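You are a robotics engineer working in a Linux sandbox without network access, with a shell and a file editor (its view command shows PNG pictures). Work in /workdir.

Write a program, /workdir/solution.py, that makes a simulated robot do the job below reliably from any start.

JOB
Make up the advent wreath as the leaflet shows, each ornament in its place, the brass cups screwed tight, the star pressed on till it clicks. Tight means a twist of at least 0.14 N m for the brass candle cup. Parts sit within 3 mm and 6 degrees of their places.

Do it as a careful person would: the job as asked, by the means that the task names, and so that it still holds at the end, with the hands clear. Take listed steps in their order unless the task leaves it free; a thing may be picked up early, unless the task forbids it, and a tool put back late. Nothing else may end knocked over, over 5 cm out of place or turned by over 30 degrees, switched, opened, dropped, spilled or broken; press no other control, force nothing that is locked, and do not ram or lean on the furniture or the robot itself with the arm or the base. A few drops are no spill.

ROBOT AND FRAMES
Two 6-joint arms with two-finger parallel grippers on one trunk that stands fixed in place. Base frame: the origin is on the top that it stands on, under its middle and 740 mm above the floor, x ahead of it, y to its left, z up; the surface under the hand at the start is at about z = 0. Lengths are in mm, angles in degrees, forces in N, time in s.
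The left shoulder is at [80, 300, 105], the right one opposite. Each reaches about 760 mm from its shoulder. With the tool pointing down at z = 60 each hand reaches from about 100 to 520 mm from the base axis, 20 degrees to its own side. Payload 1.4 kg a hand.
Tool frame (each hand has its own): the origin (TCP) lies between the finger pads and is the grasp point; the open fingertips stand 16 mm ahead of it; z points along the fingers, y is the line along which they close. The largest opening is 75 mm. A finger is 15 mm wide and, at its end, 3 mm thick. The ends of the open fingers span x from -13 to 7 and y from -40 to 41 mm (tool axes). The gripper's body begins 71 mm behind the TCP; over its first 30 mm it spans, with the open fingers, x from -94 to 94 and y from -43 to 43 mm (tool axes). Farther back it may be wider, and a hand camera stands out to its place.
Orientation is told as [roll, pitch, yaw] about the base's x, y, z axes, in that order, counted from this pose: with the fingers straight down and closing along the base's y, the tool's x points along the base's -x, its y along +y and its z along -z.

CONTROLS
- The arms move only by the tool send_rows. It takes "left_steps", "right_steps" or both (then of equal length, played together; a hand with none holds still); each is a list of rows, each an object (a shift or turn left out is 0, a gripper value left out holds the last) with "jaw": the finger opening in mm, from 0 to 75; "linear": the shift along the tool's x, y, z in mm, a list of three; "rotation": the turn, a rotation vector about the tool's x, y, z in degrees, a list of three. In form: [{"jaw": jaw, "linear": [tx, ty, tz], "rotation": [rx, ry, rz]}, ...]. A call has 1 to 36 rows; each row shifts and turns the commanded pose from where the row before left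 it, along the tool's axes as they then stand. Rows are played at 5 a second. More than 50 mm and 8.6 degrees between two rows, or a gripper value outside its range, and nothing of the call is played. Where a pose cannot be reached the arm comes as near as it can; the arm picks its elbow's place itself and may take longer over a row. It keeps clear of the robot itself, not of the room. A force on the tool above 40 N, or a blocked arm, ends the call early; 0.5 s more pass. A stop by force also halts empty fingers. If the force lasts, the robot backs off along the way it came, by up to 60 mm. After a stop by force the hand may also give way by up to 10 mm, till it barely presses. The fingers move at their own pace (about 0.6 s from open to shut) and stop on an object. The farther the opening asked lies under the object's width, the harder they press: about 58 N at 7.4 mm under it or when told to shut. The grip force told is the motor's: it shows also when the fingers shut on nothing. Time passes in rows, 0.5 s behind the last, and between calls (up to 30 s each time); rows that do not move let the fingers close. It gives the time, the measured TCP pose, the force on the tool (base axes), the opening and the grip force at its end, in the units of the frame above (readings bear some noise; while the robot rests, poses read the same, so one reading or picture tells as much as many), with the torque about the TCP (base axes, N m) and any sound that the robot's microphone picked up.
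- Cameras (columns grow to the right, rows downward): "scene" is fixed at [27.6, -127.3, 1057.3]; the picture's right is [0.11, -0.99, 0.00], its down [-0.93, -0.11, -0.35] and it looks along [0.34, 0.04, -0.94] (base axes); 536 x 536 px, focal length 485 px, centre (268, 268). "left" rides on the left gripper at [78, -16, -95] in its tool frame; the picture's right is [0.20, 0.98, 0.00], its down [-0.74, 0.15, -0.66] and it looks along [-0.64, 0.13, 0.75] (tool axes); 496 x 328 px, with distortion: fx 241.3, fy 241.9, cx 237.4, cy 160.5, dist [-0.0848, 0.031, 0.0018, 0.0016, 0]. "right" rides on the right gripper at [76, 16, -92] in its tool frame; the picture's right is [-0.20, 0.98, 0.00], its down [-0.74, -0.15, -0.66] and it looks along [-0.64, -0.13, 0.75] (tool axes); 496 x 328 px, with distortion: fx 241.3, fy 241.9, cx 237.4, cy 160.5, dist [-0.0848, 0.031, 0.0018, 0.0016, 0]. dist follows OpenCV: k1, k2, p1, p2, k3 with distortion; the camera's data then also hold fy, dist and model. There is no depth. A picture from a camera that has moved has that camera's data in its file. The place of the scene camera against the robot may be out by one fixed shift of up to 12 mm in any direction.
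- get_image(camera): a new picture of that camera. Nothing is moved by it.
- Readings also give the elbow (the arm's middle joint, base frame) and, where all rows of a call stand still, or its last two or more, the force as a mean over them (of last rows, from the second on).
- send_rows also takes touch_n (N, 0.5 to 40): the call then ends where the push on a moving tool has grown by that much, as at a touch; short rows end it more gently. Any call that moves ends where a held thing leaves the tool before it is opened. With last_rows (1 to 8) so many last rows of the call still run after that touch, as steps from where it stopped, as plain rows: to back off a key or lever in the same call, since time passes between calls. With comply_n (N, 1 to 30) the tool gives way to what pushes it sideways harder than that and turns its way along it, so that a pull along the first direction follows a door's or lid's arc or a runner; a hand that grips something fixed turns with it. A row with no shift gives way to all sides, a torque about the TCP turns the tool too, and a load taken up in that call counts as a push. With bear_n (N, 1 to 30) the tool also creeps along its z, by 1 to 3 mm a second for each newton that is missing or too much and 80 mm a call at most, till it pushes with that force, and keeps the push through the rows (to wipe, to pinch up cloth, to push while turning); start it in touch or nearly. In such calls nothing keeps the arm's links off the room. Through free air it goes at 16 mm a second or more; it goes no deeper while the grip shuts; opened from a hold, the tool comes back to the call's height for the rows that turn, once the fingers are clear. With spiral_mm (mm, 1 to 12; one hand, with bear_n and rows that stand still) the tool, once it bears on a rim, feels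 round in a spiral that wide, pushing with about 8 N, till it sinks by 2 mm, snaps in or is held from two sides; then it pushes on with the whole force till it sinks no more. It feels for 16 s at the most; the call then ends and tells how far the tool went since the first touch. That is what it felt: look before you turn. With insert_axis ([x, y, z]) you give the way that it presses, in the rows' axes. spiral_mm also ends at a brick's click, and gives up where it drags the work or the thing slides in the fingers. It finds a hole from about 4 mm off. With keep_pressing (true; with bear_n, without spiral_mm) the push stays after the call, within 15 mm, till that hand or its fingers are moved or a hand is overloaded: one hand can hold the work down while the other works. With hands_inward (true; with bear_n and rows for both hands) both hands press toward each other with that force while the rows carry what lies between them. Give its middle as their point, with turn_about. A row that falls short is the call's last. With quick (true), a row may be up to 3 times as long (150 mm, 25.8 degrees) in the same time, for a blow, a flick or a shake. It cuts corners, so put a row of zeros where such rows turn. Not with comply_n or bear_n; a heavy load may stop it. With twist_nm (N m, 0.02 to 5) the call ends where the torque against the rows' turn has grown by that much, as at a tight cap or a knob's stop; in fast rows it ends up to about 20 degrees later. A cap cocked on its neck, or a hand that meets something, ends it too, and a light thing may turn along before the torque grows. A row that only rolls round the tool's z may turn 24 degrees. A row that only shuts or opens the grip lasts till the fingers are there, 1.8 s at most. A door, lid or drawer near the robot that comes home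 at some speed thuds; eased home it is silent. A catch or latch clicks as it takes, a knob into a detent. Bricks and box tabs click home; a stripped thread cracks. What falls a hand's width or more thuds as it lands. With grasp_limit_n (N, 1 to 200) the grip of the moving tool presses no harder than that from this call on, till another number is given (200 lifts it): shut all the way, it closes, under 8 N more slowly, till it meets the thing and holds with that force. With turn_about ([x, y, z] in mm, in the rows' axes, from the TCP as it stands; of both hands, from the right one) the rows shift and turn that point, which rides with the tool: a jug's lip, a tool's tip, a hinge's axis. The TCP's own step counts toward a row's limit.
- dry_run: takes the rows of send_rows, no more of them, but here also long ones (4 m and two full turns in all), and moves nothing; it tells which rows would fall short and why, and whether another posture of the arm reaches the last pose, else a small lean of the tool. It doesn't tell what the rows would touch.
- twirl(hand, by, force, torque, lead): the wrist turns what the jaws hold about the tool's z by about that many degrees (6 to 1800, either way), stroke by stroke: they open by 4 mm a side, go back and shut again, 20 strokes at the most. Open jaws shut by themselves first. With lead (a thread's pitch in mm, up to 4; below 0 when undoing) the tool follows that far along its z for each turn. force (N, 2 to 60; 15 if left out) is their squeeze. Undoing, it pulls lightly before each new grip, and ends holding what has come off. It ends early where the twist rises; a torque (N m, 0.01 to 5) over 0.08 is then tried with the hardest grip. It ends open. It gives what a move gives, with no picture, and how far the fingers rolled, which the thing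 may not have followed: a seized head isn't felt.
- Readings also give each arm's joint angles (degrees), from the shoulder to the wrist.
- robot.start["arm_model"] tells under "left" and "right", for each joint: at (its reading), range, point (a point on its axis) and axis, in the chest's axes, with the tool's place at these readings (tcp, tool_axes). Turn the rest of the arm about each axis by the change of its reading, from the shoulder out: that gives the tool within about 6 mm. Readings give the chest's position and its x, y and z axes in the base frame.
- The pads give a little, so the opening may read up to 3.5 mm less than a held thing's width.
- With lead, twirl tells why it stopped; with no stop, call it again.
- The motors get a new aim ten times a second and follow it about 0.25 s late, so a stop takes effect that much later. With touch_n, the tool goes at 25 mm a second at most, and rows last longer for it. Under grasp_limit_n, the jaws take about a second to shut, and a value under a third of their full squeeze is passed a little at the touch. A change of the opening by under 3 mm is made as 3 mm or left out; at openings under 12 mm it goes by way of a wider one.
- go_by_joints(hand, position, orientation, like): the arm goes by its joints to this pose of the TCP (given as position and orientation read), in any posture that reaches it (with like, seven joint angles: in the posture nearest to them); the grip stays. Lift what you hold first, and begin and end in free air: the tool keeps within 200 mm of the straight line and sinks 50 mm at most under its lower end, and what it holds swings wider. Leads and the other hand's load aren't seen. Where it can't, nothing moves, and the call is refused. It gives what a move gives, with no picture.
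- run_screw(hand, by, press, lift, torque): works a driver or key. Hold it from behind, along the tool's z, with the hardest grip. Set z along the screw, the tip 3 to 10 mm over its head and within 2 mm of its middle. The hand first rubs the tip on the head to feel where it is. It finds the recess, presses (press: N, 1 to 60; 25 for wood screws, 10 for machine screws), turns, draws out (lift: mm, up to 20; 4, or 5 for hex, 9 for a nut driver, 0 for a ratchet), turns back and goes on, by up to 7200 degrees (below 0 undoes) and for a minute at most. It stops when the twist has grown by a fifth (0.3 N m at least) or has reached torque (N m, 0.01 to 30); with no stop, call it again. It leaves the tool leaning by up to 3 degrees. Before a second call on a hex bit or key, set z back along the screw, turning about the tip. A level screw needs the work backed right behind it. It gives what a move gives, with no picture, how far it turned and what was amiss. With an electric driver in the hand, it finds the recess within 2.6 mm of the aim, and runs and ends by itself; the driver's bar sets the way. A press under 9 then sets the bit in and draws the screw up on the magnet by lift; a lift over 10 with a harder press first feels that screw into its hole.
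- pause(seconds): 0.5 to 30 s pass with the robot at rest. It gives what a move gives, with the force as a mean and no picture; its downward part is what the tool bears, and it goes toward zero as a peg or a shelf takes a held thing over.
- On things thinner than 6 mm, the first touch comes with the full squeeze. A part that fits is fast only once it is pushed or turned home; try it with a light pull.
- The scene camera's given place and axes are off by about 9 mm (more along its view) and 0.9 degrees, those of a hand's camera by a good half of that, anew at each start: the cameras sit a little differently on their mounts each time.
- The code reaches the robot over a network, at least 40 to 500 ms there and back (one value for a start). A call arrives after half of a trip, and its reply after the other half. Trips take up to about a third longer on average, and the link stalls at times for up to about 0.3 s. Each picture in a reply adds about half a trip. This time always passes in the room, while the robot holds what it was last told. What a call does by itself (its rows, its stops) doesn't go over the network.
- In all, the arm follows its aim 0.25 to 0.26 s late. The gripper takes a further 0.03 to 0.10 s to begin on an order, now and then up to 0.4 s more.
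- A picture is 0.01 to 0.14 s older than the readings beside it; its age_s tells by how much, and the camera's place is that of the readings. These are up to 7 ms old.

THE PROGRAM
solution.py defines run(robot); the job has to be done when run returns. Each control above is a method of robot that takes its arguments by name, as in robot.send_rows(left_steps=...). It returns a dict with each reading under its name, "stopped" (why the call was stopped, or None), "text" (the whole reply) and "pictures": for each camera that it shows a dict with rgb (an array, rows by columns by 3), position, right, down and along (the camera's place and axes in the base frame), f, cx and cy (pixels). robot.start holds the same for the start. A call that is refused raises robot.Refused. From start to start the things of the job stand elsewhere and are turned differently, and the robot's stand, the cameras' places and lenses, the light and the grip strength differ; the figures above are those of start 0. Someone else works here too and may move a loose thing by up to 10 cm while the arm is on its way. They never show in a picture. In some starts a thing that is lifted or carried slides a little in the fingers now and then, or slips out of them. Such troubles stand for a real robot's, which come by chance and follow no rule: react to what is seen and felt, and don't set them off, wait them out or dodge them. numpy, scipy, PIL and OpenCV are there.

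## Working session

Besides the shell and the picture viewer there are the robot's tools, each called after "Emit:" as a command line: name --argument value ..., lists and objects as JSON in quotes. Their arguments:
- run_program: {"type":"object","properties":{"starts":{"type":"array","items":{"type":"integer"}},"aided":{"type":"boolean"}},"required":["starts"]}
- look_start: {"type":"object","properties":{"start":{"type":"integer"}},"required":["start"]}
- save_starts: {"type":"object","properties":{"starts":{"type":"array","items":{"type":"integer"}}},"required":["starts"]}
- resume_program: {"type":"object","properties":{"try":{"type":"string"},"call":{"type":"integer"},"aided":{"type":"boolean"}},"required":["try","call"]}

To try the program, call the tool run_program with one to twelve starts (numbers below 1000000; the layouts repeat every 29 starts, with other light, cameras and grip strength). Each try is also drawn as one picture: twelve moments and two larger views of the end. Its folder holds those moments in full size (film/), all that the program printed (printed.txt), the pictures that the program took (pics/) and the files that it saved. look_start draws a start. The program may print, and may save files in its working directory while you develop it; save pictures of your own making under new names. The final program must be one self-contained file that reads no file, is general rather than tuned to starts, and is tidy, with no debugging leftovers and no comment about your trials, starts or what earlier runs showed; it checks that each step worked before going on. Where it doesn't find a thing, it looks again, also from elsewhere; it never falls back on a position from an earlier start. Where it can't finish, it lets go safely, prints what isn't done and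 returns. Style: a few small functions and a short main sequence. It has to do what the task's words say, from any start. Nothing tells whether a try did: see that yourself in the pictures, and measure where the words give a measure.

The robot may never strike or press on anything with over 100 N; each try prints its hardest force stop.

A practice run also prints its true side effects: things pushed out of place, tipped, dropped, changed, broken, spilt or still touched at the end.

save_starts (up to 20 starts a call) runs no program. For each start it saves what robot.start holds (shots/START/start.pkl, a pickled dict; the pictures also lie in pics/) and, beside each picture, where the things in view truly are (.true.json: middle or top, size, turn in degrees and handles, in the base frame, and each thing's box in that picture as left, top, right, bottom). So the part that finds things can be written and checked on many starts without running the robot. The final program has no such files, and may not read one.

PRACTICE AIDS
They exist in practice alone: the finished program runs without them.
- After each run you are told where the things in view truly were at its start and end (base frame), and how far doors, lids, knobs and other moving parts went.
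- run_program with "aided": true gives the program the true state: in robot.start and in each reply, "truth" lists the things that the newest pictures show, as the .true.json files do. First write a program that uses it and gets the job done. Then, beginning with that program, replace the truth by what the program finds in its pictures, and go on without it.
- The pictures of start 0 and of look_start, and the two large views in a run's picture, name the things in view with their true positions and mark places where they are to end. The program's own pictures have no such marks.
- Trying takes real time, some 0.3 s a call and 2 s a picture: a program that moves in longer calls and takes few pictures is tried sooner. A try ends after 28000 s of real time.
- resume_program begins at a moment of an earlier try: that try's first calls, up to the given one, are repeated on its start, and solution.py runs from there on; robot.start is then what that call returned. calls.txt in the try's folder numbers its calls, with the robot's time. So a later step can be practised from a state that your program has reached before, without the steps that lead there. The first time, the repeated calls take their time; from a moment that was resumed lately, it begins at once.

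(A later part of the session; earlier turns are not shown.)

View /workdir/view/a.png

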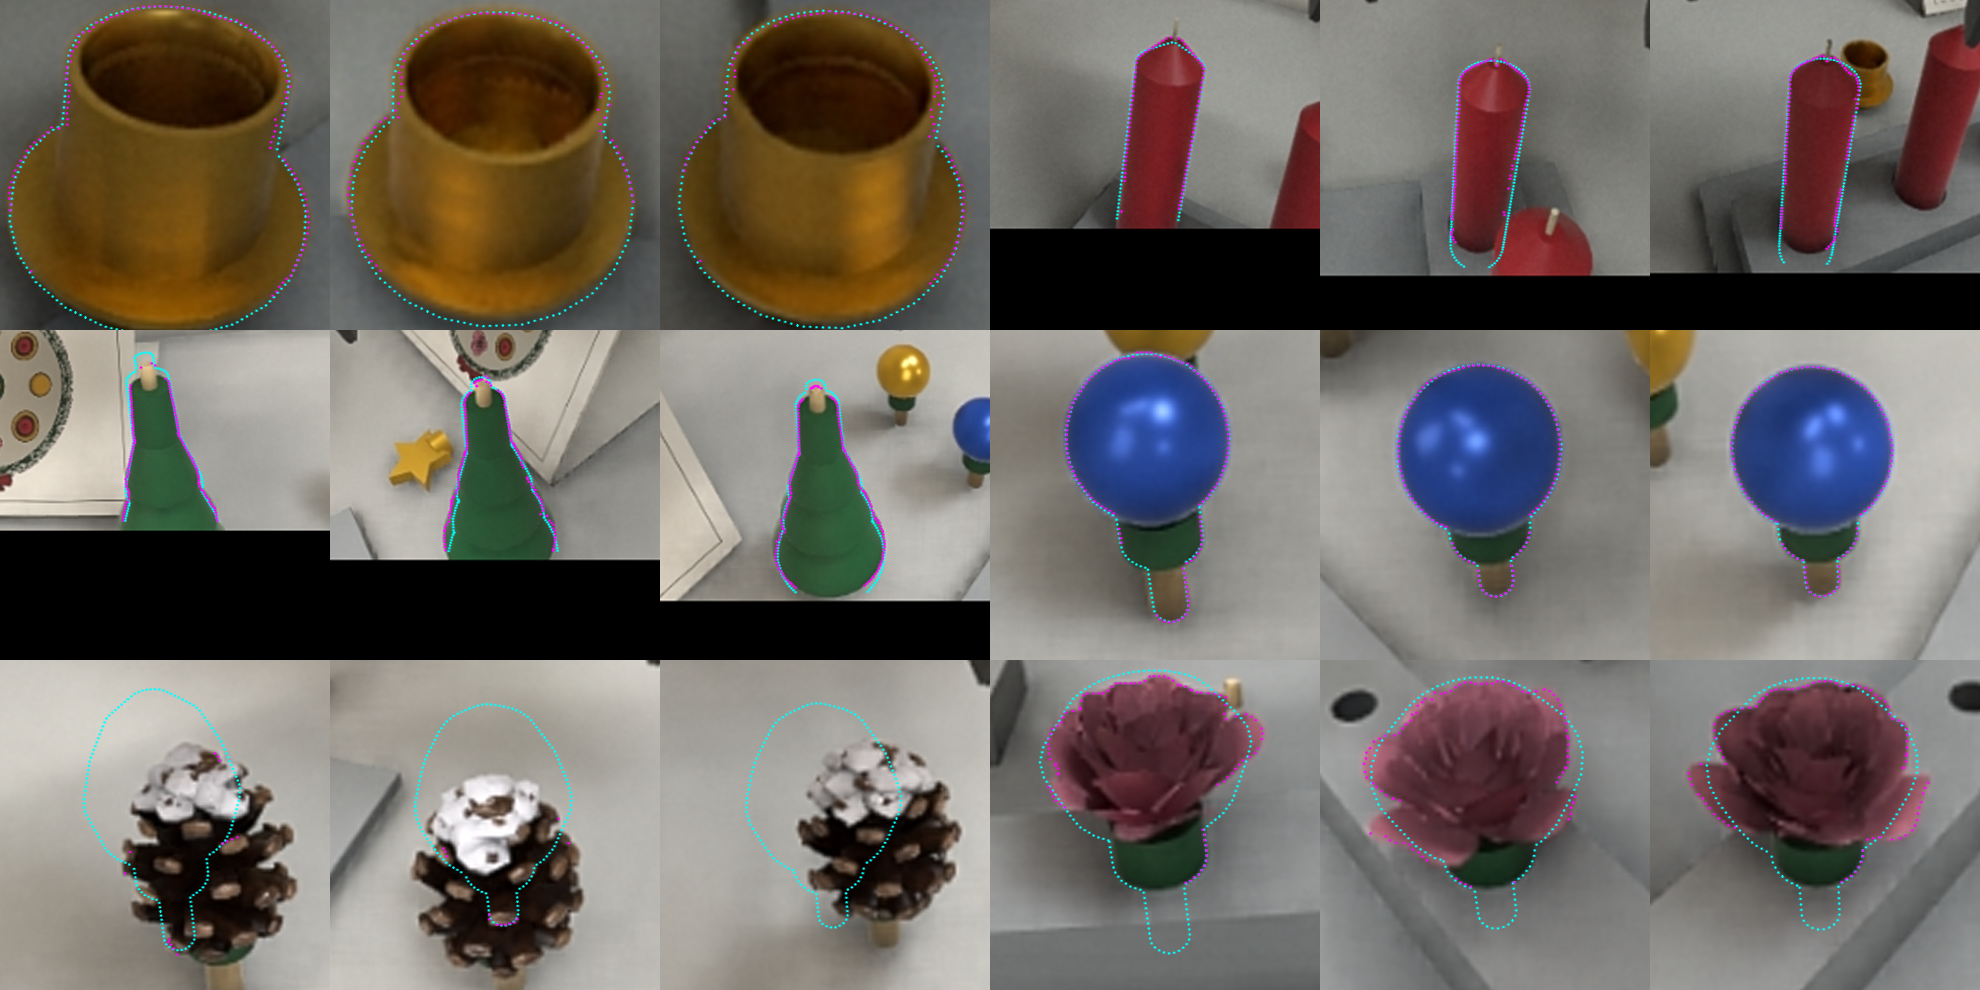

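```bash
cd /workdir; ls; ls runs src dev; wc -l src/*.py dev/*.py; cat solution.py; cat src/a_geometry.py src/b_arm.py
```

```text
dev
pics
runs
shots
solution.py
src
start0
view
dev:
V_005_start10.pkl
V_005_start21.pkl
V_005_start4.pkl
__pycache__
armlib.py
cal0.py
cal1.py
cal2.py
col0.py
crops.py
fing0.py
fit0.py
fr0.py
hook.py
kin.py
mont.py
tile.py
tips0.py

runs:
002_start1
004_start0
005_start10
005_start21
005_start4
006_start1
006_start21
006_start23

src:
__pycache__
a_geometry.py
b_arm.py
c_wreath.py
d_shapes.py
  170 src/a_geometry.py
  129 src/b_arm.py
  157 src/c_wreath.py
  165 src/d_shapes.py
   38 dev/armlib.py
   71 dev/cal0.py
   41 dev/cal1.py
   25 dev/cal2.py
   16 dev/col0.py
   26 dev/crops.py
   21 dev/fing0.py
   27 dev/fit0.py
   21 dev/fr0.py
   39 dev/hook.py
   34 dev/kin.py
   13 dev/mont.py
   14 dev/tile.py
   23 dev/tips0.py
 1030 total
import sys;sys.path.insert(0,'/workdir/dev')
from hook import *
from c_wreath import *
def run(robot):
    rob=Rob(robot);arms=L,R=Arm(rob,'left'),Arm(rob,'right')
    t=time.time();w=learn_arms(arms);say('wreath',w,rob.truth['wreath base'],calibrate.rms,rob.n,time.time()-t)
    for a in arms: say(a.offsets,a.mount[0],turn_of(a.mount[1]@nominal_mount(a.sign)[1].T))
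    pickle.dump((w,[(a.offsets,a.mount) for a in arms]),open('cal.pkl','wb'))
    T=rob.all
    for a,name in [(L,'cup'),(L,'candle'),(R,'fir'),(R,'blue'),(R,'gold'),(R,'cone'),(R,'rose'),(R,'star')]:
        ts=[t for t in T if name in t['name']]
        if not ts: continue
        t=ts[0];c=np.array(t['centre']);n=0
        for yaw,lean,back in [(0,35,25),(50,20,10),(-50,20,10),(0,0,0),(-80,30,20),(80,30,20)]:
            ax=tool_axes(bearing(c-a.root)+yaw,lean)
            top=t['foot_top_z'][1]
            goal=(np.r_[c[:2],top+28]+unit(ax[:,0]*[1,1,0])*(-back if name in('cup','star') else 0),ax)
            hi=shifted(goal,UP*max(0,165-goal[0][2]))
            if a.room(a.joints(goal))<3 or a.room(a.joints(hi))<3: continue
            cam=compose(goal,a.mount)[0]
            if any(norm(np.array(o['centre'])[:2]-cam[:2])<70 and o['foot_top_z'][1]>cam[2]-45 or o is not t and norm(np.array(o['centre'])[:2]-goal[0][:2])<75 and o['foot_top_z'][1]>goal[0][2]-22 and o['name']!=t['name'] for o in T): continue
            a.follow(a.sweep(a.q,a.joints(hi)));a.move(goal);e=a.pose[0]-goal[0];n0=rob.n;a.settle(goal);say(name,yaw,lean,'first',e,'then',a.pose[0]-goal[0],rob.n-n0)
            keep(a.look(),rob,name);a.move(hi)
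    for a in arms:a.follow(a.sweep(a.q,HOME))
"""Makes up the advent wreath of the leaflet: cups, fir and star, picks, candles.

Lengths are in mm and angles in degrees. A pose is a pair (position, rotation matrix).
"""
import itertools

import cv2
import numpy as np
from scipy import ndimage
from scipy.optimize import least_squares
from scipy.spatial.transform import Rotation

UP = np.array([0., 0., 1.])


class Trouble(Exception):
    """A step did not work out; the caller may look again and retry."""


# ---------------------------------------------------------------- geometry

def unit(v):
    v = np.asarray(v, float)
    return v / np.maximum(np.linalg.norm(v, axis=-1, keepdims=True), 1e-9)


def norm(v):
    return np.linalg.norm(v, axis=-1)


def spin(axis, degrees):
    """Rotation about the x, y or z axis (0, 1, 2); an array of angles gives a stack."""
    a = np.radians(degrees)
    i, j = (axis + 1) % 3, (axis + 2) % 3
    R = np.zeros(np.shape(a) + (3, 3))
    R[..., axis, axis] = 1
    R[..., i, i] = R[..., j, j] = np.cos(a)
    R[..., j, i] = np.sin(a)
    R[..., i, j] = -np.sin(a)
    return R


def turn(vector):
    return cv2.Rodrigues(np.radians(np.asarray(vector, float)))[0]


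def turn_of(R):
    return Rotation.from_matrix(R).as_rotvec(degrees=True)


def angle(a, b):
    return np.degrees(np.arccos(np.clip(unit(a) @ unit(b), -1, 1)))


def bearing(v):
    return np.degrees(np.arctan2(v[1], v[0]))


def wrap(degrees, period=360):
    return (degrees + period / 2) % period - period / 2


def swing(a, b):
    """The smallest rotation that takes direction a to direction b."""
    return turn(unit(np.cross(a, b) + [1e-12, 0, 0]) * angle(a, b))


def compose(a, b):
    return a[0] + a[1] @ b[0], a[1] @ b[1]


def inverse(a):
    return -a[1].T @ a[0], a[1].T


def shifted(pose, by):
    return pose[0] + by, pose[1]


def blend(a, b, share):
    return a[0] + (b[0] - a[0]) * share, a[1] @ turn(turn_of(a[1].T @ b[1]) * share)


def tool_axes(yaw, lean=0., side=0.):
    """Fingers down, leaning forward (away from the hand's camera) by lean."""
    return spin(2, yaw) @ spin(1, -lean) @ spin(0, side) @ np.diag([-1., 1., -1.])


# ---------------------------------------------------------------- kinematics

JOINT_LOW = np.array([-120., -80., 25., -88., -88., -118.])
JOINT_HIGH = np.array([120., 110., 170., 88., 88., 118.])
WRIST_TO_TCP = np.array([44., 0., 166.3])


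def links(root, q):
    """Elbow, wrist hinge, wrist centre and tool pose for joint angles q (or a stack of them)."""
    q = np.asarray(q, float)
    R = spin(2, q[..., 0])
    shoulder = root + R @ [20., 0., 0.]
    R = R @ spin(1, q[..., 1])
    elbow = shoulder + R @ [0., 0., 264.]
    R = R @ spin(1, q[..., 2])
    hinge = elbow + R @ [-60., 0., 245.]
    R = R @ spin(1, q[..., 3])
    wrist = hinge + R @ [0., 0., 74.]
    R = R @ spin(0, q[..., 4]) @ spin(2, q[..., 5])
    return elbow, hinge, wrist, (wrist + R @ WRIST_TO_TCP, R)


def forward(root, q):
    return links(root, q)[3]


def backward(root, pose):
    """Joint angles for a tool pose; beyond reach the elbow comes out straighter than it can be."""
    w = pose[0] - pose[1] @ WRIST_TO_TCP - root
    yaw = bearing(w)
    M = spin(2, -yaw) @ pose[1]
    side = -np.degrees(np.arcsin(np.clip(M[1, 2], -1, 1)))
    pitch = (np.degrees(np.arctan2(M[0, 2], M[2, 2])) + 30) % 360 - 30
    roll = bearing((spin(0, -side) @ spin(1, -pitch) @ M)[:, 0])
    out = np.hypot(w[0], w[1]) - 20 - 74 * np.sin(np.radians(pitch))
    high = w[2] - 74 * np.cos(np.radians(pitch))
    upper, fore = 264., np.hypot(60, 245)
    bend = np.arccos(np.clip((out ** 2 + high ** 2 - upper ** 2 - fore ** 2) / (2 * upper * fore), -1, 1))
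    shoulder = np.degrees(np.arctan2(out, high) - np.arctan2(fore * np.sin(bend), upper + fore * np.cos(bend)))
    elbow = np.degrees(bend + np.arctan2(60, 245))
    return np.array([yaw, shoulder, elbow, pitch - shoulder - elbow, side, roll])


def joint_room(q):
    return np.minimum(q - JOINT_LOW, JOINT_HIGH - q).min(axis=-1)


# ---------------------------------------------------------------- pictures

class View:
    """A hand camera's picture with the camera's pose."""

    def __init__(self, picture, pose):
        self.rgb = np.asarray(picture["rgb"])
        self.pose = pose
        self.focal = np.array([picture["f"], picture.get("fy", picture["f"])])
        self.middle = np.array([picture["cx"], picture["cy"]]) - 0.5
        self.dist = np.array(picture.get("dist", np.zeros(5)), float)

    def project(self, points, pose=None):
        eye, R = pose or self.pose
        local = (points - eye) @ R
        depth = np.maximum(local[..., 2], 1e-3)
        x, y = np.clip(local[..., 0] / depth, -2, 2), np.clip(local[..., 1] / depth, -2, 2)
        k1, k2, p1, p2, _ = self.dist
        r2 = x * x + y * y
        k = 1 + r2 * (k1 + r2 * k2)
        bent = [x * k + 2 * p1 * x * y + p2 * (r2 + 2 * x * x), y * k + p1 * (r2 + 2 * y * y) + 2 * p2 * x * y]
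        return np.stack(bent, -1) * self.focal + self.middle

    def rays(self, pixels):
        flat = (np.asarray(pixels, float) - self.middle) / self.focal
        flat = cv2.undistortPoints(flat.reshape(-1, 1, 2), np.eye(3), self.dist).reshape(-1, 2)
        return unit(np.c_[flat, np.ones(len(flat))]) @ self.pose[1].T

    def on_level(self, pixels, z):
        rays = self.rays(pixels)
        return self.pose[0] + rays * ((z - self.pose[0][2]) / np.minimum(rays[:, 2], -1e-3))[:, None]

    def shows(self, pixels, margin=0):
        size = np.array(self.rgb.shape[1::-1])
        return np.all((pixels >= margin) & (pixels <= size - 1 - margin), axis=-1)
from a_geometry import *
# ---------------------------------------------------------------- the arms

DEAD_BAND = np.array([0.15, 0.35, 0.30, 0.20, 0.22, 0.30])   # command minus reading in a moving joint
BACKLASH = np.array([0.14, 0., 0., 0., 0.06, 0.06])          # reading minus true angle in a moving joint
HOME = np.array([0., -12., 88., 76., 0., 0.])


def nominal_mount(sign):
    along = unit([-0.643, 0.133 * sign, 0.754])
    right = unit(np.cross([0, 0, 1], along)) * -1
    return np.array([78., -16. * sign, -94.7]), np.c_[right, np.cross(along, right), along]


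class Arm:
    """One arm, moved in true poses: its readings are corrected by the calibrated joint offsets."""

    def __init__(self, robot, side):
        self.robot, self.side = robot, side
        self.sign = 1 if side == "left" else -1
        self.root = np.array([60., 300. * self.sign, 105.])
        self.offsets = np.zeros(6)
        self.slack = np.zeros(6)
        self.lag = np.zeros(6)
        self.mount = nominal_mount(self.sign)
        self.held = None
        self.read_q = None
        self.take(robot.start)

    def take(self, reply):
        roll, pitch, yaw = reply[self.side + "_orientation"]
        pose = np.array(reply[self.side + "_position"], float), tool_axes(yaw, -pitch, roll)
        q = backward(self.root, pose)
        if self.read_q is not None:
            self.lag = np.clip(self.lag + q - self.read_q, -BACKLASH, BACKLASH)
        self.read_q = q
        self.width = reply[self.side + "_grip_width"]
        self.reply = reply

    @property
    def q(self):
        return self.read_q - self.lag + self.offsets

    @property
    def pose(self):
        return forward(self.root, self.q)

    def joints(self, pose):
        return backward(self.root, pose)

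    def room(self, q):
        """Degrees left to the nearest joint limit."""
        return np.minimum(joint_room(q - self.offsets), joint_room(q) + 2)

    def send(self, rows, **options):
        try:
            self.take(self.robot.send_rows(**{self.side + "_steps": rows}, **options))
        except self.robot.Refused as refusal:
            raise Trouble(f"the {self.side} arm refused: {refusal}")
        return self.reply

    def rows(self, commands):
        """Rows that take the command through these joint readings."""
        places, turns = forward(self.root, np.vstack([self.read_q + self.slack, commands]))
        return [{"linear": (turns[i].T @ (places[i + 1] - places[i])).tolist(),
                 "rotation": turn_of(turns[i].T @ turns[i + 1]).tolist()} for i in range(len(commands))]

    def follow(self, path, jaw=None, still=0, **options):
        """Runs through true joint angles, leading each joint by its friction's dead band."""
        path = np.vstack([self.q, path])
        slack, lag, commands = self.slack, self.lag, []
        for before, q in zip(path, path[1:]):
            slack = np.clip(slack + 4 * (q - before), -DEAD_BAND, DEAD_BAND)
            lag = np.clip(lag + 2 * (q - before), -BACKLASH, BACKLASH)
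            commands.append(q - self.offsets + lag + slack)
        commands += commands[-1:] * still
        for first in range(0, len(commands), 36):
            part = commands[first:first + 36]
            rows = self.rows(part)
            if jaw is not None:
                rows[0]["jaw"] = float(jaw)
            reply = self.send(rows, **options)
            cut_short = reply["stopped"] or "out of reach" in reply["text"]
            self.slack = np.clip(part[-1] - self.read_q, -DEAD_BAND, DEAD_BAND) * (not cut_short)
            if cut_short:
                return False
        return True

    def line(self, goal, step=20., start=None):
        """Joint angles along the straight way to a pose."""
        start = start or self.pose
        count = int(np.ceil(max(norm(goal[0] - start[0]) / step, norm(turn_of(start[1].T @ goal[1])) / 6, 1)))
        return np.array([self.joints(blend(start, goal, i / count)) for i in range(1, count + 1)])

    def sweep(self, start, goal):
        """Joint angles along the even way between two postures, in steps that fit a row."""
        for count in itertools.count(1):
            path = np.linspace(start, goal, count + 1)
            places, turns = forward(self.root, path)
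            cosine = (np.einsum("nij,nij->n", turns[1:], turns[:-1]) - 1) / 2
            if norm(np.diff(places, axis=0)).max() < 32 and cosine.min() > np.cos(np.radians(6.5)):
                return path[1:]

    def settle(self, goal, within=0.5, tries=4):
        for _ in range(tries):
            here = self.pose
            if norm(goal[0] - here[0]) < within and norm(turn_of(here[1].T @ goal[1])) < 0.5:
                break
            self.follow(self.line(goal))

    def move(self, goal, step=20., within=None, **options):
        """Moves straight; with within, corrects until the tool is that near."""
        path = self.line(goal, step)
        if self.room(path[-1]) < 0.5:
            raise Trouble(f"the {self.side} arm cannot reach there")
        arrived = self.follow(path, **options)
        if arrived and within:
            self.settle(goal, within)
        return arrived

    def set_jaw(self, width, force=None):
        options = {"grasp_limit_n": force} if force else {}
        self.send([{"jaw": float(width)}, {}], **options)

    def look(self):
        picture = self.robot.get_image(camera=self.side)["pictures"][self.side]
        view = View(picture, compose(self.pose, self.mount))
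        view.arm, view.joints, view.width = self, self.read_q - self.lag, self.width
        return view
```

```bash
cd /workdir; cat src/c_wreath.py src/d_shapes.py; cat dev/hook.py dev/crops.py dev/tile.py dev/fit0.py
```

```text
from b_arm import *
# ---------------------------------------------------------------- the wreath as a landmark

WREATH_TOP, WREATH_RADIUS, PITCH_RADIUS, STUD_HEIGHT = 35., 116., 74., 6.
IS_STUD = np.array([0, 1, 0, 1, 0, 1, 0, 1, 0])
SEATS = np.vstack([spin(2, 45. * np.arange(8)) @ [PITCH_RADIUS, 0, 0], [0, 0, 0]])   # 0 is opposite the bow
MARKS = SEATS + np.outer(IS_STUD, UP) * STUD_HEIGHT / 2
FINGERTIPS = np.array([[4.3, -39., 15.1], [4.3, 39., 15.1]])   # apexes of the open fingers in the pictures


def wreath_pose(x, y, yaw):
    return np.array([x, y, WREATH_TOP]), spin(2, yaw)


def find_marks(rgb):
    """Small dark holes and brass studs on a bright ground, as rows of column, row, is-stud."""
    blue = cv2.GaussianBlur(rgb[..., 2].astype(np.float32), (0, 0), 0.6)
    ground = cv2.morphologyEx(blue, cv2.MORPH_CLOSE, cv2.getStructuringElement(cv2.MORPH_ELLIPSE, (35, 35)))
    count, labels, stats, _ = cv2.connectedComponentsWithStats((blue < 0.6 * ground).astype(np.uint8))
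    marks = []
    for i in range(1, count):
        x, y, w, h, area = stats[i]
        inside = min(x, y, rgb.shape[1] - x - w, rgb.shape[0] - y - h) >= 4
        if not (inside and 6 <= area <= 900 and area > 0.5 * w * h and max(w, h) < 4.5 * min(w, h)):
            continue
        box = np.s_[y - 4:y + h + 4, x - 4:x + w + 4]
        spot = labels[box] == i
        near = ndimage.binary_dilation(spot, iterations=2)
        ring = ndimage.binary_dilation(spot, iterations=4) & ~near
        dim, bright = np.percentile(blue[box][ring], [5, 50])
        if dim < 0.75 * bright or bright < 70:
            continue
        weight = np.clip((0.9 * bright - blue[box]) / max(0.9 * bright - np.median(blue[box][spot]), 1), 0, 1) * near
        weight[ndimage.binary_erosion(ndimage.binary_fill_holes(spot))] = 1
        row, column = ndimage.center_of_mass(weight + 1e-6 * spot)
        tint = rgb[box][spot].mean(0) / rgb[box][ring].mean(0)
        marks.append((column + x - 4, row + y - 4, tint[0] > 1.6 * tint[2]))
    return np.array(marks, float).reshape(-1, 3)


def match_marks(view, yaw):
    """Finds the pattern of holes and studs anywhere in a view. Gives its rough pose, or None."""
    marks = find_marks(view.rgb)
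    points = view.on_level(marks[:, :2], WREATH_TOP + 1) if len(marks) else np.zeros((0, 3))
    near = norm(points - view.pose[0]) < 600
    marks, seen = marks[near], points[near, 0] + 1j * points[near, 1]
    model = (MARKS[:, 0] + 1j * MARKS[:, 1]) * np.exp(1j * np.radians(yaw))
    best, found = 4.4, None
    for i, j in itertools.combinations(range(len(seen)), 2):
        for a, b in itertools.product(*(np.flatnonzero(IS_STUD == marks[k, 2]) for k in (i, j))):
            factor = (model[a] - model[b]) / (seen[i] - seen[j])
            if not (0.7 < abs(factor) < 1.4 and abs(np.angle(factor, deg=True)) <= 45):
                continue
            miss = abs(((seen - seen[i]) * factor + model[a])[:, None] - model) + 100 * (marks[:, 2:] != IS_STUD)
            score = np.maximum(0, 1 - (miss.min(0) / 14) ** 2).sum()
            if score > best:
                ids = np.flatnonzero(miss.min(0) < 14)
                middle = seen[i] - model[a] / factor
                best, found = score, (middle.real, middle.imag, yaw - np.angle(factor, deg=True))
                view.marks = ids, marks[miss.argmin(0)[ids], :2]
    return found


def find_fingertips(views):
    """Pixels of the two open fingertips, from the dark shape that all views share."""
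    grey = np.percentile([cv2.cvtColor(v.rgb, cv2.COLOR_RGB2GRAY) for v in views], 80, axis=0).astype(np.float32)
    view, mount = views[0], views[0].arm.mount
    pixels = view.project(FINGERTIPS, mount)
    tips = []
    for (u, v), ahead in zip(pixels.astype(int), unit(view.project(FINGERTIPS + UP, mount) - pixels)):
        patch = cv2.resize(grey[v - 32:v + 40, u - 36:u + 36], None, fx=4, fy=4, interpolation=cv2.INTER_CUBIC)
        labels, _ = ndimage.label(patch < np.percentile(patch, [4, 70]).mean())
        finger = np.argwhere(labels == np.bincount(labels[-1], minlength=2)[1:].argmax() + 1)[:, ::-1]
        finger = (finger + 0.5) / 4 - 0.5 + [u - 36, v - 32]
        tips.append(finger[finger @ ahead > (finger @ ahead).max() - 3].mean(0))
    return np.array(tips)


def calibrate(arms, views, guess, tips=None):
    """Fits joint offsets, camera mounts and the wreath's pose to the marks seen. Gives the pose."""
    def mount(arm, x):
        place, axes = nominal_mount(arm.sign)
        return place + x[6:9], turn(x[9:12]) @ axes

    def misses(x):
        wreath = wreath_pose(*x[:3])
        marks = MARKS @ wreath[1].T + wreath[0]
        play = x[3 + 12 * len(arms):].reshape(-1, 3)
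        out = [play.ravel() / 0.6]
        for k, arm in enumerate(arms):
            own = x[3 + 12 * k:15 + 12 * k]
            seat = mount(arm, own)
            out.append(own / [3, 1.5, 1.5, 4, 4, 4, 8, 8, 8, 0.4, 0.4, 0.4])
            for view, shift in zip(views, play):
                if view.arm is arm:
                    camera = shifted(compose(forward(arm.root, view.joints + own[:6]), seat), shift)
                    out.append((view.project(marks[view.marks[0]], camera) - view.marks[1]).ravel() / 0.25)
            if tips:
                out.append((views[0].project(FINGERTIPS, seat) - tips[arm]).ravel() / 0.5)
        return np.concatenate(out)

    x = least_squares(misses, np.r_[guess, np.zeros(12 * len(arms) + 3 * len(views))], method="lm").x
    x = least_squares(misses, x, loss="soft_l1", f_scale=2, x_scale="jac", max_nfev=10).x
    for k, arm in enumerate(arms):
        arm.offsets, arm.mount = x[3 + 12 * k:9 + 12 * k], mount(arm, x[3 + 12 * k:15 + 12 * k])
    for view in views:
        view.pose = compose(forward(view.arm.root, view.joints + view.arm.offsets), view.arm.mount)
    calibrate.rms = np.sqrt(np.mean(misses(x) ** 2))  #DEV
    return x[:3]


def viewing_pose(arm, target, yaw, lean, side, distance):
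    """The tool pose that shows a point in the part of the picture clear of the fingers."""
    axes = tool_axes(yaw, lean, side)
    return target - axes @ (unit([-0.42, 0.1 * arm.sign, 0.9]) * distance + arm.mount[0]), axes


def wreath_viewpoints(arm, wreath):
    """Postures that show the wreath from all over, high enough to clear all that stands about."""
    target = np.array([wreath[0], wreath[1], WREATH_TOP])
    ahead = bearing(target - arm.root)
    for yaw, lean, side, distance in ((-85, 5, 12, 250), (-45, 25, 0, 290), (0, 5, 0, 235), (0, 30, 0, 290),
                                      (45, 20, 10, 290), (85, 5, -12, 250)):
        options = [viewing_pose(arm, target, ahead + yaw * share, lean + more, side * (1 + far), distance + 20 * far)
                   for share in (1, 0.7) for far in (0, 1, 2, 3) for more in (0, 8, 16)]
        postures = [arm.joints(pose) for pose in options if pose[0][2] > 150]
        yield from [q for q in postures if arm.room(q) > 4][:1]


def learn_arms(arms):
    """Finds the wreath and calibrates both arms on it. Gives its x, y and yaw."""
    wreath, views = np.array([320., 0., 0.]), []
    for arm in arms:
        arm.follow(arm.line((arm.pose[0] + 70 * UP, tool_axes(0, 20))), jaw=75)
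        arm.follow(arm.sweep(arm.q, HOME))
    for arm in arms:
        for target in ([wreath[0], wreath[1]], [300, 110 * arm.sign], [300, -110 * arm.sign], [420, 0], [200, 0]):
            target = np.r_[target, WREATH_TOP]
            arm.follow(arm.sweep(arm.q, arm.joints(viewing_pose(arm, target, bearing(target - arm.root), 22, 0, 340))))
            view = arm.look()
            found = match_marks(view, wreath[2])
            if found:
                break
        else:
            raise Trouble("the wreath is not to be seen")
        own = [view]
        wreath = calibrate([arm], own, found)
        for q in list(wreath_viewpoints(arm, wreath)):
            arm.follow(arm.sweep(arm.q, q), still=2)
            view = arm.look()
            if match_marks(view, wreath[2]):
                own.append(view)
        arm.follow(arm.sweep(arm.q, HOME))
        views += own
    wreath = calibrate(arms, views, wreath)
    tips = {arm: find_fingertips([view for view in views if view.arm is arm]) for arm in arms}
    return calibrate(arms, views, wreath, tips)
from c_wreath import *
# ---------------------------------------------------------------- shapes and colours of the parts


def lathe(*rings):
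    """Corner points of a convex body of revolution, from (height, radius) pairs."""
    around = spin(2, np.arange(0, 360, 15.))[:, :, 0]
    return np.vstack([around * radius + height * UP for height, radius in rings])


def ball(height, radius):
    return lathe(*[(height + radius * np.sin(a), radius * np.cos(a)) for a in np.radians(np.arange(-90, 91, 15))])


def star_points(height, outer, inner, half):
    """The five arms of the star, which stands in the x-z plane."""
    outline = [spin(1, 36. * k) @ (UP * (inner if k % 2 else outer)) + height * UP for k in range(10)]
    arms = [[outline[k - 1], outline[k], outline[k + 1], outline[(k + 5) % 10]] for k in range(0, 10, 2)]
    return [np.vstack([np.array(arm) + [0, y, 0] for y in (-half, half)]) for arm in arms]


STEM = [("wood", lathe((0, 2.8), (1, 3.5), (18, 3.5)), 0), ("green", lathe((18, 8), (26, 8)), 0)]
# Each part is a list of convex pieces: colour, corner points above the part's foot, roughness.
SHAPES = {
    "cup": [("gold", lathe((0, 10), (8, 10)), 0), ("gold", lathe((8, 19), (10, 19)), 0),
            ("gold", lathe((10, 13.5), (30, 13.5)), 0)],
    "candle": [("red", lathe((0, 10.5), (88, 10.5), (95, 1)), 0)],
    "fir": [("wood", lathe((0, 4.5), (18, 4.5)), 0), ("green", lathe((18, 23), (42, 15)), 0),
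            ("green", lathe((42, 18), (62, 11)), 0), ("green", lathe((62, 14), (82, 8)), 0),
            ("green", lathe((82, 8), (106, 7)), 0), ("wood", lathe((106, 3), (114, 3)), 0)],
    "star": [("gold", lathe((0, 7), (11, 7)), 0)] + [("gold", arm, 0) for arm in star_points(18, 18, 8, 4)],
    "blue": STEM + [("blue", ball(41, 15), 0)],
    "gold": STEM + [("gold", ball(41, 15), 0)],
    "cone": STEM + [("cone", lathe((26, 8), (31, 14), (39, 16.5), (48, 14), (56, 10), (61, 4)), 1.5)],
    "rose": STEM + [("pink", lathe((26, 7), (32, 14), (40, 17), (47, 12), (49, 6)), 2)],
}


def colour_masks(view):
    """Where each of the parts' colours shows in a view, and where the dark gripper does."""
    if not hasattr(view, "masks"):
        rgb = view.rgb.astype(np.float32)
        high, low = rgb.max(2), rgb.min(2)
        greys = rgb[(high - low < 0.22 * high) & (high > 90) & (high < 250)]
        view.balanced = rgb * 0.6 / (np.median(greys, axis=0) if len(greys) else 150)
        hue, sat, val = cv2.split(cv2.cvtColor(cv2.GaussianBlur(view.balanced, (0, 0), 0.6), cv2.COLOR_RGB2HSV))
        hue = wrap(hue - 120) + 120
        warm = (hue > 17) & (hue < 58)
        glare = warm & (val > 0.88) & (sat > 0.2)
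        view.masks = {
            "gold": warm & (sat > 0.52) & (val > 0.13) | glare,
            "wood": warm & (sat > 0.2) & (sat < 0.62) & (val > 0.2),
            "red": (hue > -10) & (hue < 8) & (sat > 0.4) & (val > 0.2),
            "pink": (hue > -35) & (hue < -4) & (sat > 0.22) & (sat < 0.62) & (val > 0.1),
            "blue": (hue > 205) & (hue < 245) & (sat > 0.42) & (val > 0.15),
            "green": (hue > 95) & (hue < 170) & (sat > 0.25) & (val > 0.06),
            "cone": (hue > -5) & (hue < 40) & (sat > 0.25) & (val < 0.3) | (val < 0.075),
            "hand": (sat < 0.16) & (val < 0.33) & (val > 0.075),
        }
    return view.masks


def hulls(view, shape, pose):
    """For each piece the corner points of its outline: in the part's frame and in the picture."""
    out = []
    for _, points, _ in shape:
        pixels = view.project(points @ pose[1].T + pose[0])
        corners = cv2.convexHull(pixels.astype(np.float32), returnPoints=False)[:, 0]
        out.append((points[corners], pixels[corners]))
    return out


def outward(pixels):
    sides = np.roll(pixels, -1, axis=0) - pixels
    return unit(np.c_[sides[:, 1], -sides[:, 0]]), norm(sides)


def outline(view, shape, pose):
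    """Evenly spread points of a part's silhouette: piece, point, pixel and outward normal."""
    pieces = hulls(view, shape, pose)
    sides = [outward(pixels) for _, pixels in pieces]
    for i, ((points, pixels), (normals, lengths)) in enumerate(zip(pieces, sides)):
        ends = np.cumsum(lengths)
        along = np.linspace(0, ends[-1], int(np.clip(ends[-1] / 1.5, 8, 150)), endpoint=False)
        side = np.minimum(np.searchsorted(ends, along, side="right"), len(ends) - 1)
        share = (1 - (ends[side] - along) / np.maximum(lengths[side], 1e-6))[:, None]
        spots = points[side] * (1 - share) + np.roll(points, -1, axis=0)[side] * share
        at = view.project(spots @ pose[1].T + pose[0])
        free = view.shows(at, 4)
        for j, ((_, other), (other_normals, _)) in enumerate(zip(pieces, sides)):
            if j != i:
                free &= ((at + normals[side]) @ other_normals.T - (other * other_normals).sum(1)).max(1) > 0.5
        yield i, spots[free], at[free], normals[side][free]


def sample(image, pixels):
    pixels = pixels.astype(np.float32)
    return cv2.remap(image, pixels[..., 0], pixels[..., 1], cv2.INTER_LINEAR, borderMode=cv2.BORDER_REPLICATE)


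def find_edges(view, colour, pixels, normals, reach):
    """How far along each normal the colour ends, to a fraction of a pixel; NaN where it is not seen to."""
    masks = colour_masks(view)
    steps = np.arange(-reach - 2, reach + 2.1, 1.)
    inside = sample(masks[colour].astype(np.float32), pixels[:, None] + normals[:, None] * steps[:, None]) > 0.5
    ends = inside[:, :-3] & inside[:, 1:-2] & ~inside[:, 2:-1] & ~inside[:, 3:]
    places = steps[1:-2] + 0.5
    shift = places[np.where(ends, abs(places), 99).argmin(1)]
    across = np.arange(-2.75, 3, 0.5)
    line = pixels[:, None] + normals[:, None] * (shift[:, None] + across)[..., None]
    colours = sample(view.balanced, line)
    contrast = colours[:, :2].mean(1) - colours[:, -2:].mean(1)
    share = np.einsum("nkc,nc->nk", colours - colours[:, -2:].mean(1, keepdims=True), contrast)
    share = np.clip((share / np.maximum(norm(contrast) ** 2, 1e-6)[:, None] - 0.5) * 1.6 + 0.5, 0, 1)
    covered = sample(masks["hand"].astype(np.float32), line[:, -1:])[:, 0] > 0.5
    good = ends.any(1) & ~covered & (norm(contrast) > 0.06) & view.shows(line, 1).all(1)
    return np.where(good, shift + share.sum(1) * 0.5 - 3, np.nan)


def edge_points(view, shape, pose, reach):
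    """Silhouette points with the edges found near them: points, pixels, normals, spreads in pixels."""
    found = [np.zeros((0, 8))]
    scale = view.focal[0] / norm(pose[0] - view.pose[0])
    for i, points, pixels, normals in outline(view, shape, pose):
        colour, _, rough = shape[i]
        if len(points):
            shift = find_edges(view, colour, pixels, normals, max(reach, int(2 * rough * scale)))
            spread = np.full(len(points), 0.7 + 3 * rough * scale)
            found.append(np.c_[points, pixels + normals * shift[:, None], normals, spread][~np.isnan(shift)])
    found = np.vstack(found)
    return found[:, :3], found[:, 3:5], found[:, 5:7], found[:, 7]


def refine(misses, pose, rounds=3):
    """Gauss-Newton on a pose; misses(pose) gives the residuals."""
    def moved(step):
        return pose[0] + step[:3], turn(step[3:]) @ pose[1]

    for _ in range(rounds):
        now = misses(pose)
        slopes = np.stack([(misses(moved(step)) - now) / 0.01 for step in np.eye(6) * 0.01], 1)
        pose = moved(-np.linalg.solve(slopes.T @ slopes + 1e-3 * np.eye(6), slopes.T @ now))
    return pose


def fit_part(views, shape, pose, prior, reaches=(12, 8, 5, 3, 2, 2)):
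    """Moves a part's pose until its silhouette lies on the edges in the views."""
    for reach in reaches:
        edges = [(view, *edge_points(view, shape, pose, reach)) for view in views]

        def gaps(at):
            return np.concatenate([((view.project(points @ at[1].T + at[0]) - pixels) * normals).sum(1) / spread
                                   for view, points, pixels, normals, spread in edges])

        for _ in range(2):
            weight = 1 / np.sqrt(1 + (gaps(pose) / (0.35 * reach)) ** 2) * min(1, 3 / reach)
            pose = refine(lambda at: np.r_[gaps(at) * weight, prior(at)], pose, 1)
    return pose


def near_pose(pose, shift, tilt, twist=30.):
    """A prior that holds a pose near this one; shift may differ by axis."""
    def prior(at):
        return np.r_[(at[0] - pose[0]) / shift, turn_of(pose[1].T @ at[1]) / [tilt, tilt, twist]]
    return prior
"""development logging: wraps the robot, records calls and views"""
import sys,pickle,numpy as np,time
sys.path.insert(0,'/workdir/src')
np.set_printoptions(precision=2,suppress=True,linewidth=220)
LOGF=None
def say(*a):
    global LOGF
    if LOGF is None: LOGF=open('dev.txt','w')
    print(*a,file=LOGF,flush=True)
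class Rob:
    def __init__(s,robot): s._r=robot;s.start=robot.start;s.Refused=robot.Refused;s.n=0;s.truth={};s.note(robot.start);s.f=open('calls.pkl','wb');s.verbose=False
    def note(s,r):
        if 'truth' in r:
            s.all=r['truth']
            for t in r['truth']: s.truth[t['name']]=t
        if 'clock' in r: s.clock=r['clock']
    def __getattr__(s,name):
        def call(**k):
            r=getattr(s._r,name)(**k);s.n+=name!='dry_run';s.note(r)
            pickle.dump((s.n,name,k,{a:b for a,b in r.items() if a!='pictures'}),s.f);s.f.flush()
            if name!='get_image':
                ex={a:b for a,b in r.items() if not a.startswith(('left_','right_','chest','left joints','right joints')) and a not in('text','pictures','truth','clock') and b is not None}
                if ex or s.verbose:
                    side=k.get('hand') or ('left' if 'left_steps' in k else 'right')
                    say('   #',s.n,name,{a:b for a,b in k.items() if 'steps' not in a},r.get(side+'_position'),'f',r.get(side+'_ft_force'),'t',r.get(side+'_ft_torque'),'w',r.get(side+'_grip_width'),r.get(side+'_gripper_force'),ex)
            return r
        return call
    def find(s,word): return [t for t in s.all if word in t['name']]
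VF=None
def keep(view,rob,tag=''):
    global VF
    if VF is None: VF=open('views.pkl','wb')
    pickle.dump(dict(n=rob.n,tag=tag,side=view.arm.side,rgb=view.rgb,pose=view.pose,joints=view.joints,width=view.width,mount=view.arm.mount,tool=view.arm.pose,focal=view.focal,middle=view.middle,dist=view.dist,truth=getattr(rob,'all',None)),VF);VF.flush()
def loadall(f):
    o=[]
    with open(f,'rb') as h:
        while True:
            try:o.append(pickle.load(h))
            except Exception:return o
import sys;sys.path.insert(0,'/workdir/dev')
from hook import *
from a_geometry import *
from tile import tile
def mkview(d):
    v=View(dict(rgb=d['rgb'],f=d['focal'][0],fy=d['focal'][1],cx=d['middle'][0]+.5,cy=d['middle'][1]+.5,dist=d['dist']),d['pose']);v.d=d;v.width=d['width'];return v
def crop(v,P,half,size=360):
    uv=v.project(np.array(P,float));r=half*241/norm(np.array(P)-v.pose[0]);s=size/(2*r)
    M=np.array([[-s,0,size/2+s*uv[0]],[0,-s,size/2+s*uv[1]]])
    return cv2.warpAffine(v.rgb[:,:,::-1],M,(size,size),flags=cv2.INTER_CUBIC),M
if __name__=='__main__':
    ims=[];lab=[]
    for d in loadall(sys.argv[1]):
        ts=[t for t in d['truth'] if d['tag'] in t['name']]
        if not ts: continue
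        t=min(ts,key=lambda t:norm(np.array(t['centre'])[:2]-d['tool'][0][:2]))
        if sum(l.startswith(d['tag']) for l in lab)>=3:continue
        ims.append(crop(mkview(d),t['centre'],max(t['size'])*.72,330)[0]);lab.append(d['tag']+str(d['n']))
    tile(ims,6,'/workdir/view/a.png',lab)
def overlay(v,shape,pose,half,mid,size=330):
    from d_shapes import outline,edge_points
    im,M=crop(v,pose[0]+pose[1][:,2]*mid,half,size);T=lambda p:tuple(np.round((M@[p[0],p[1],1])*16).astype(int))
    for i,P,px,n in outline(v,shape,pose):
        for p in px: cv2.circle(im,T(p),10,(255,255,0),-1,cv2.LINE_AA,4)
    for p in edge_points(v,shape,pose,3)[1]: cv2.circle(im,T(p),10,(255,0,255),-1,cv2.LINE_AA,4)
    return im
import cv2,sys,numpy as np,os
def tile(ims,cols,out,labels=None):
    h=max(i.shape[0] for i in ims);w=max(i.shape[1] for i in ims)
    rows=(len(ims)+cols-1)//cols
    o=np.zeros((rows*h,cols*w,3),np.uint8)
    for k,i in enumerate(ims):
        i=i.copy()
        if labels: cv2.putText(i,str(labels[k]),(3,14),0,.5,(0,255,255),1)
        o[k//cols*h:k//cols*h+i.shape[0],k%cols*w:k%cols*w+i.shape[1]]=i
    cv2.imwrite(out,o)
if __name__=='__main__':
    out,cols,s=sys.argv[1],int(sys.argv[2]),float(sys.argv[3])
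    fs=sys.argv[4:]
    tile([cv2.resize(cv2.imread(f),None,fx=s,fy=s,interpolation=cv2.INTER_CUBIC if s>=1 else cv2.INTER_AREA) for f in fs],cols,out,[os.path.basename(f)[:-4] for f in fs])
from crops import *
from d_shapes import *
import time
NAMES={'cup':'cup','candle':'advent candle','fir':'fir','blue':'blue','gold':'gold','cone':'cone','rose':'rose','star':'star'}
def data(kind):
    out=[]
    for run in('21','1','23'):
        D=loadall(f'/workdir/runs/006_start{run}/views.pkl');w=pickle.load(open(f'/workdir/runs/006_start{run}/cal.pkl','rb'))[0]
        ds=[d for d in D if d['tag']==kind]
        if not ds or (run!='21' and kind=='cup'): continue
        d=ds[0];t=min([t for t in d['truth'] if NAMES[kind] in t['name']],key=lambda t:norm(np.array(t['centre'])[:2]-d['tool'][0][:2]))
        W=d['truth'][0];W0=np.array(W['centre'])+spin(2,W['yaw']+90)@[6.5,0,0]
        p=np.r_[t['centre'][:2],t['foot_top_z'][0]]+np.r_[w[:2]-W0[:2],0]
        out.append(([mkview(d) for d in ds],p,t))
    return out
if __name__=='__main__':
    ims=[]
    for kind in('cup','candle','fir','blue','cone','rose'):
        for k,(vs,p,t) in enumerate(data(kind)):
            pose=(p,np.eye(3));t0=time.time()
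            f=fit_part(vs,SHAPES[kind],pose,near_pose(pose,10,1),(20,14,10,8,5,3,2,2))
            print(kind,len(vs),f[0]-p,turn_of(f[1]),time.time()-t0)
            h=t['size'][2]
            if k==0:
              for v in vs[:3]:
                g=fit_part([v],SHAPES[kind],f,near_pose(f,1,.5),(3,2,2));ims.append(overlay(v,SHAPES[kind],g,max(t['size'])*.6,h/2))
    tile(ims,6,'/workdir/view/a.png')
```

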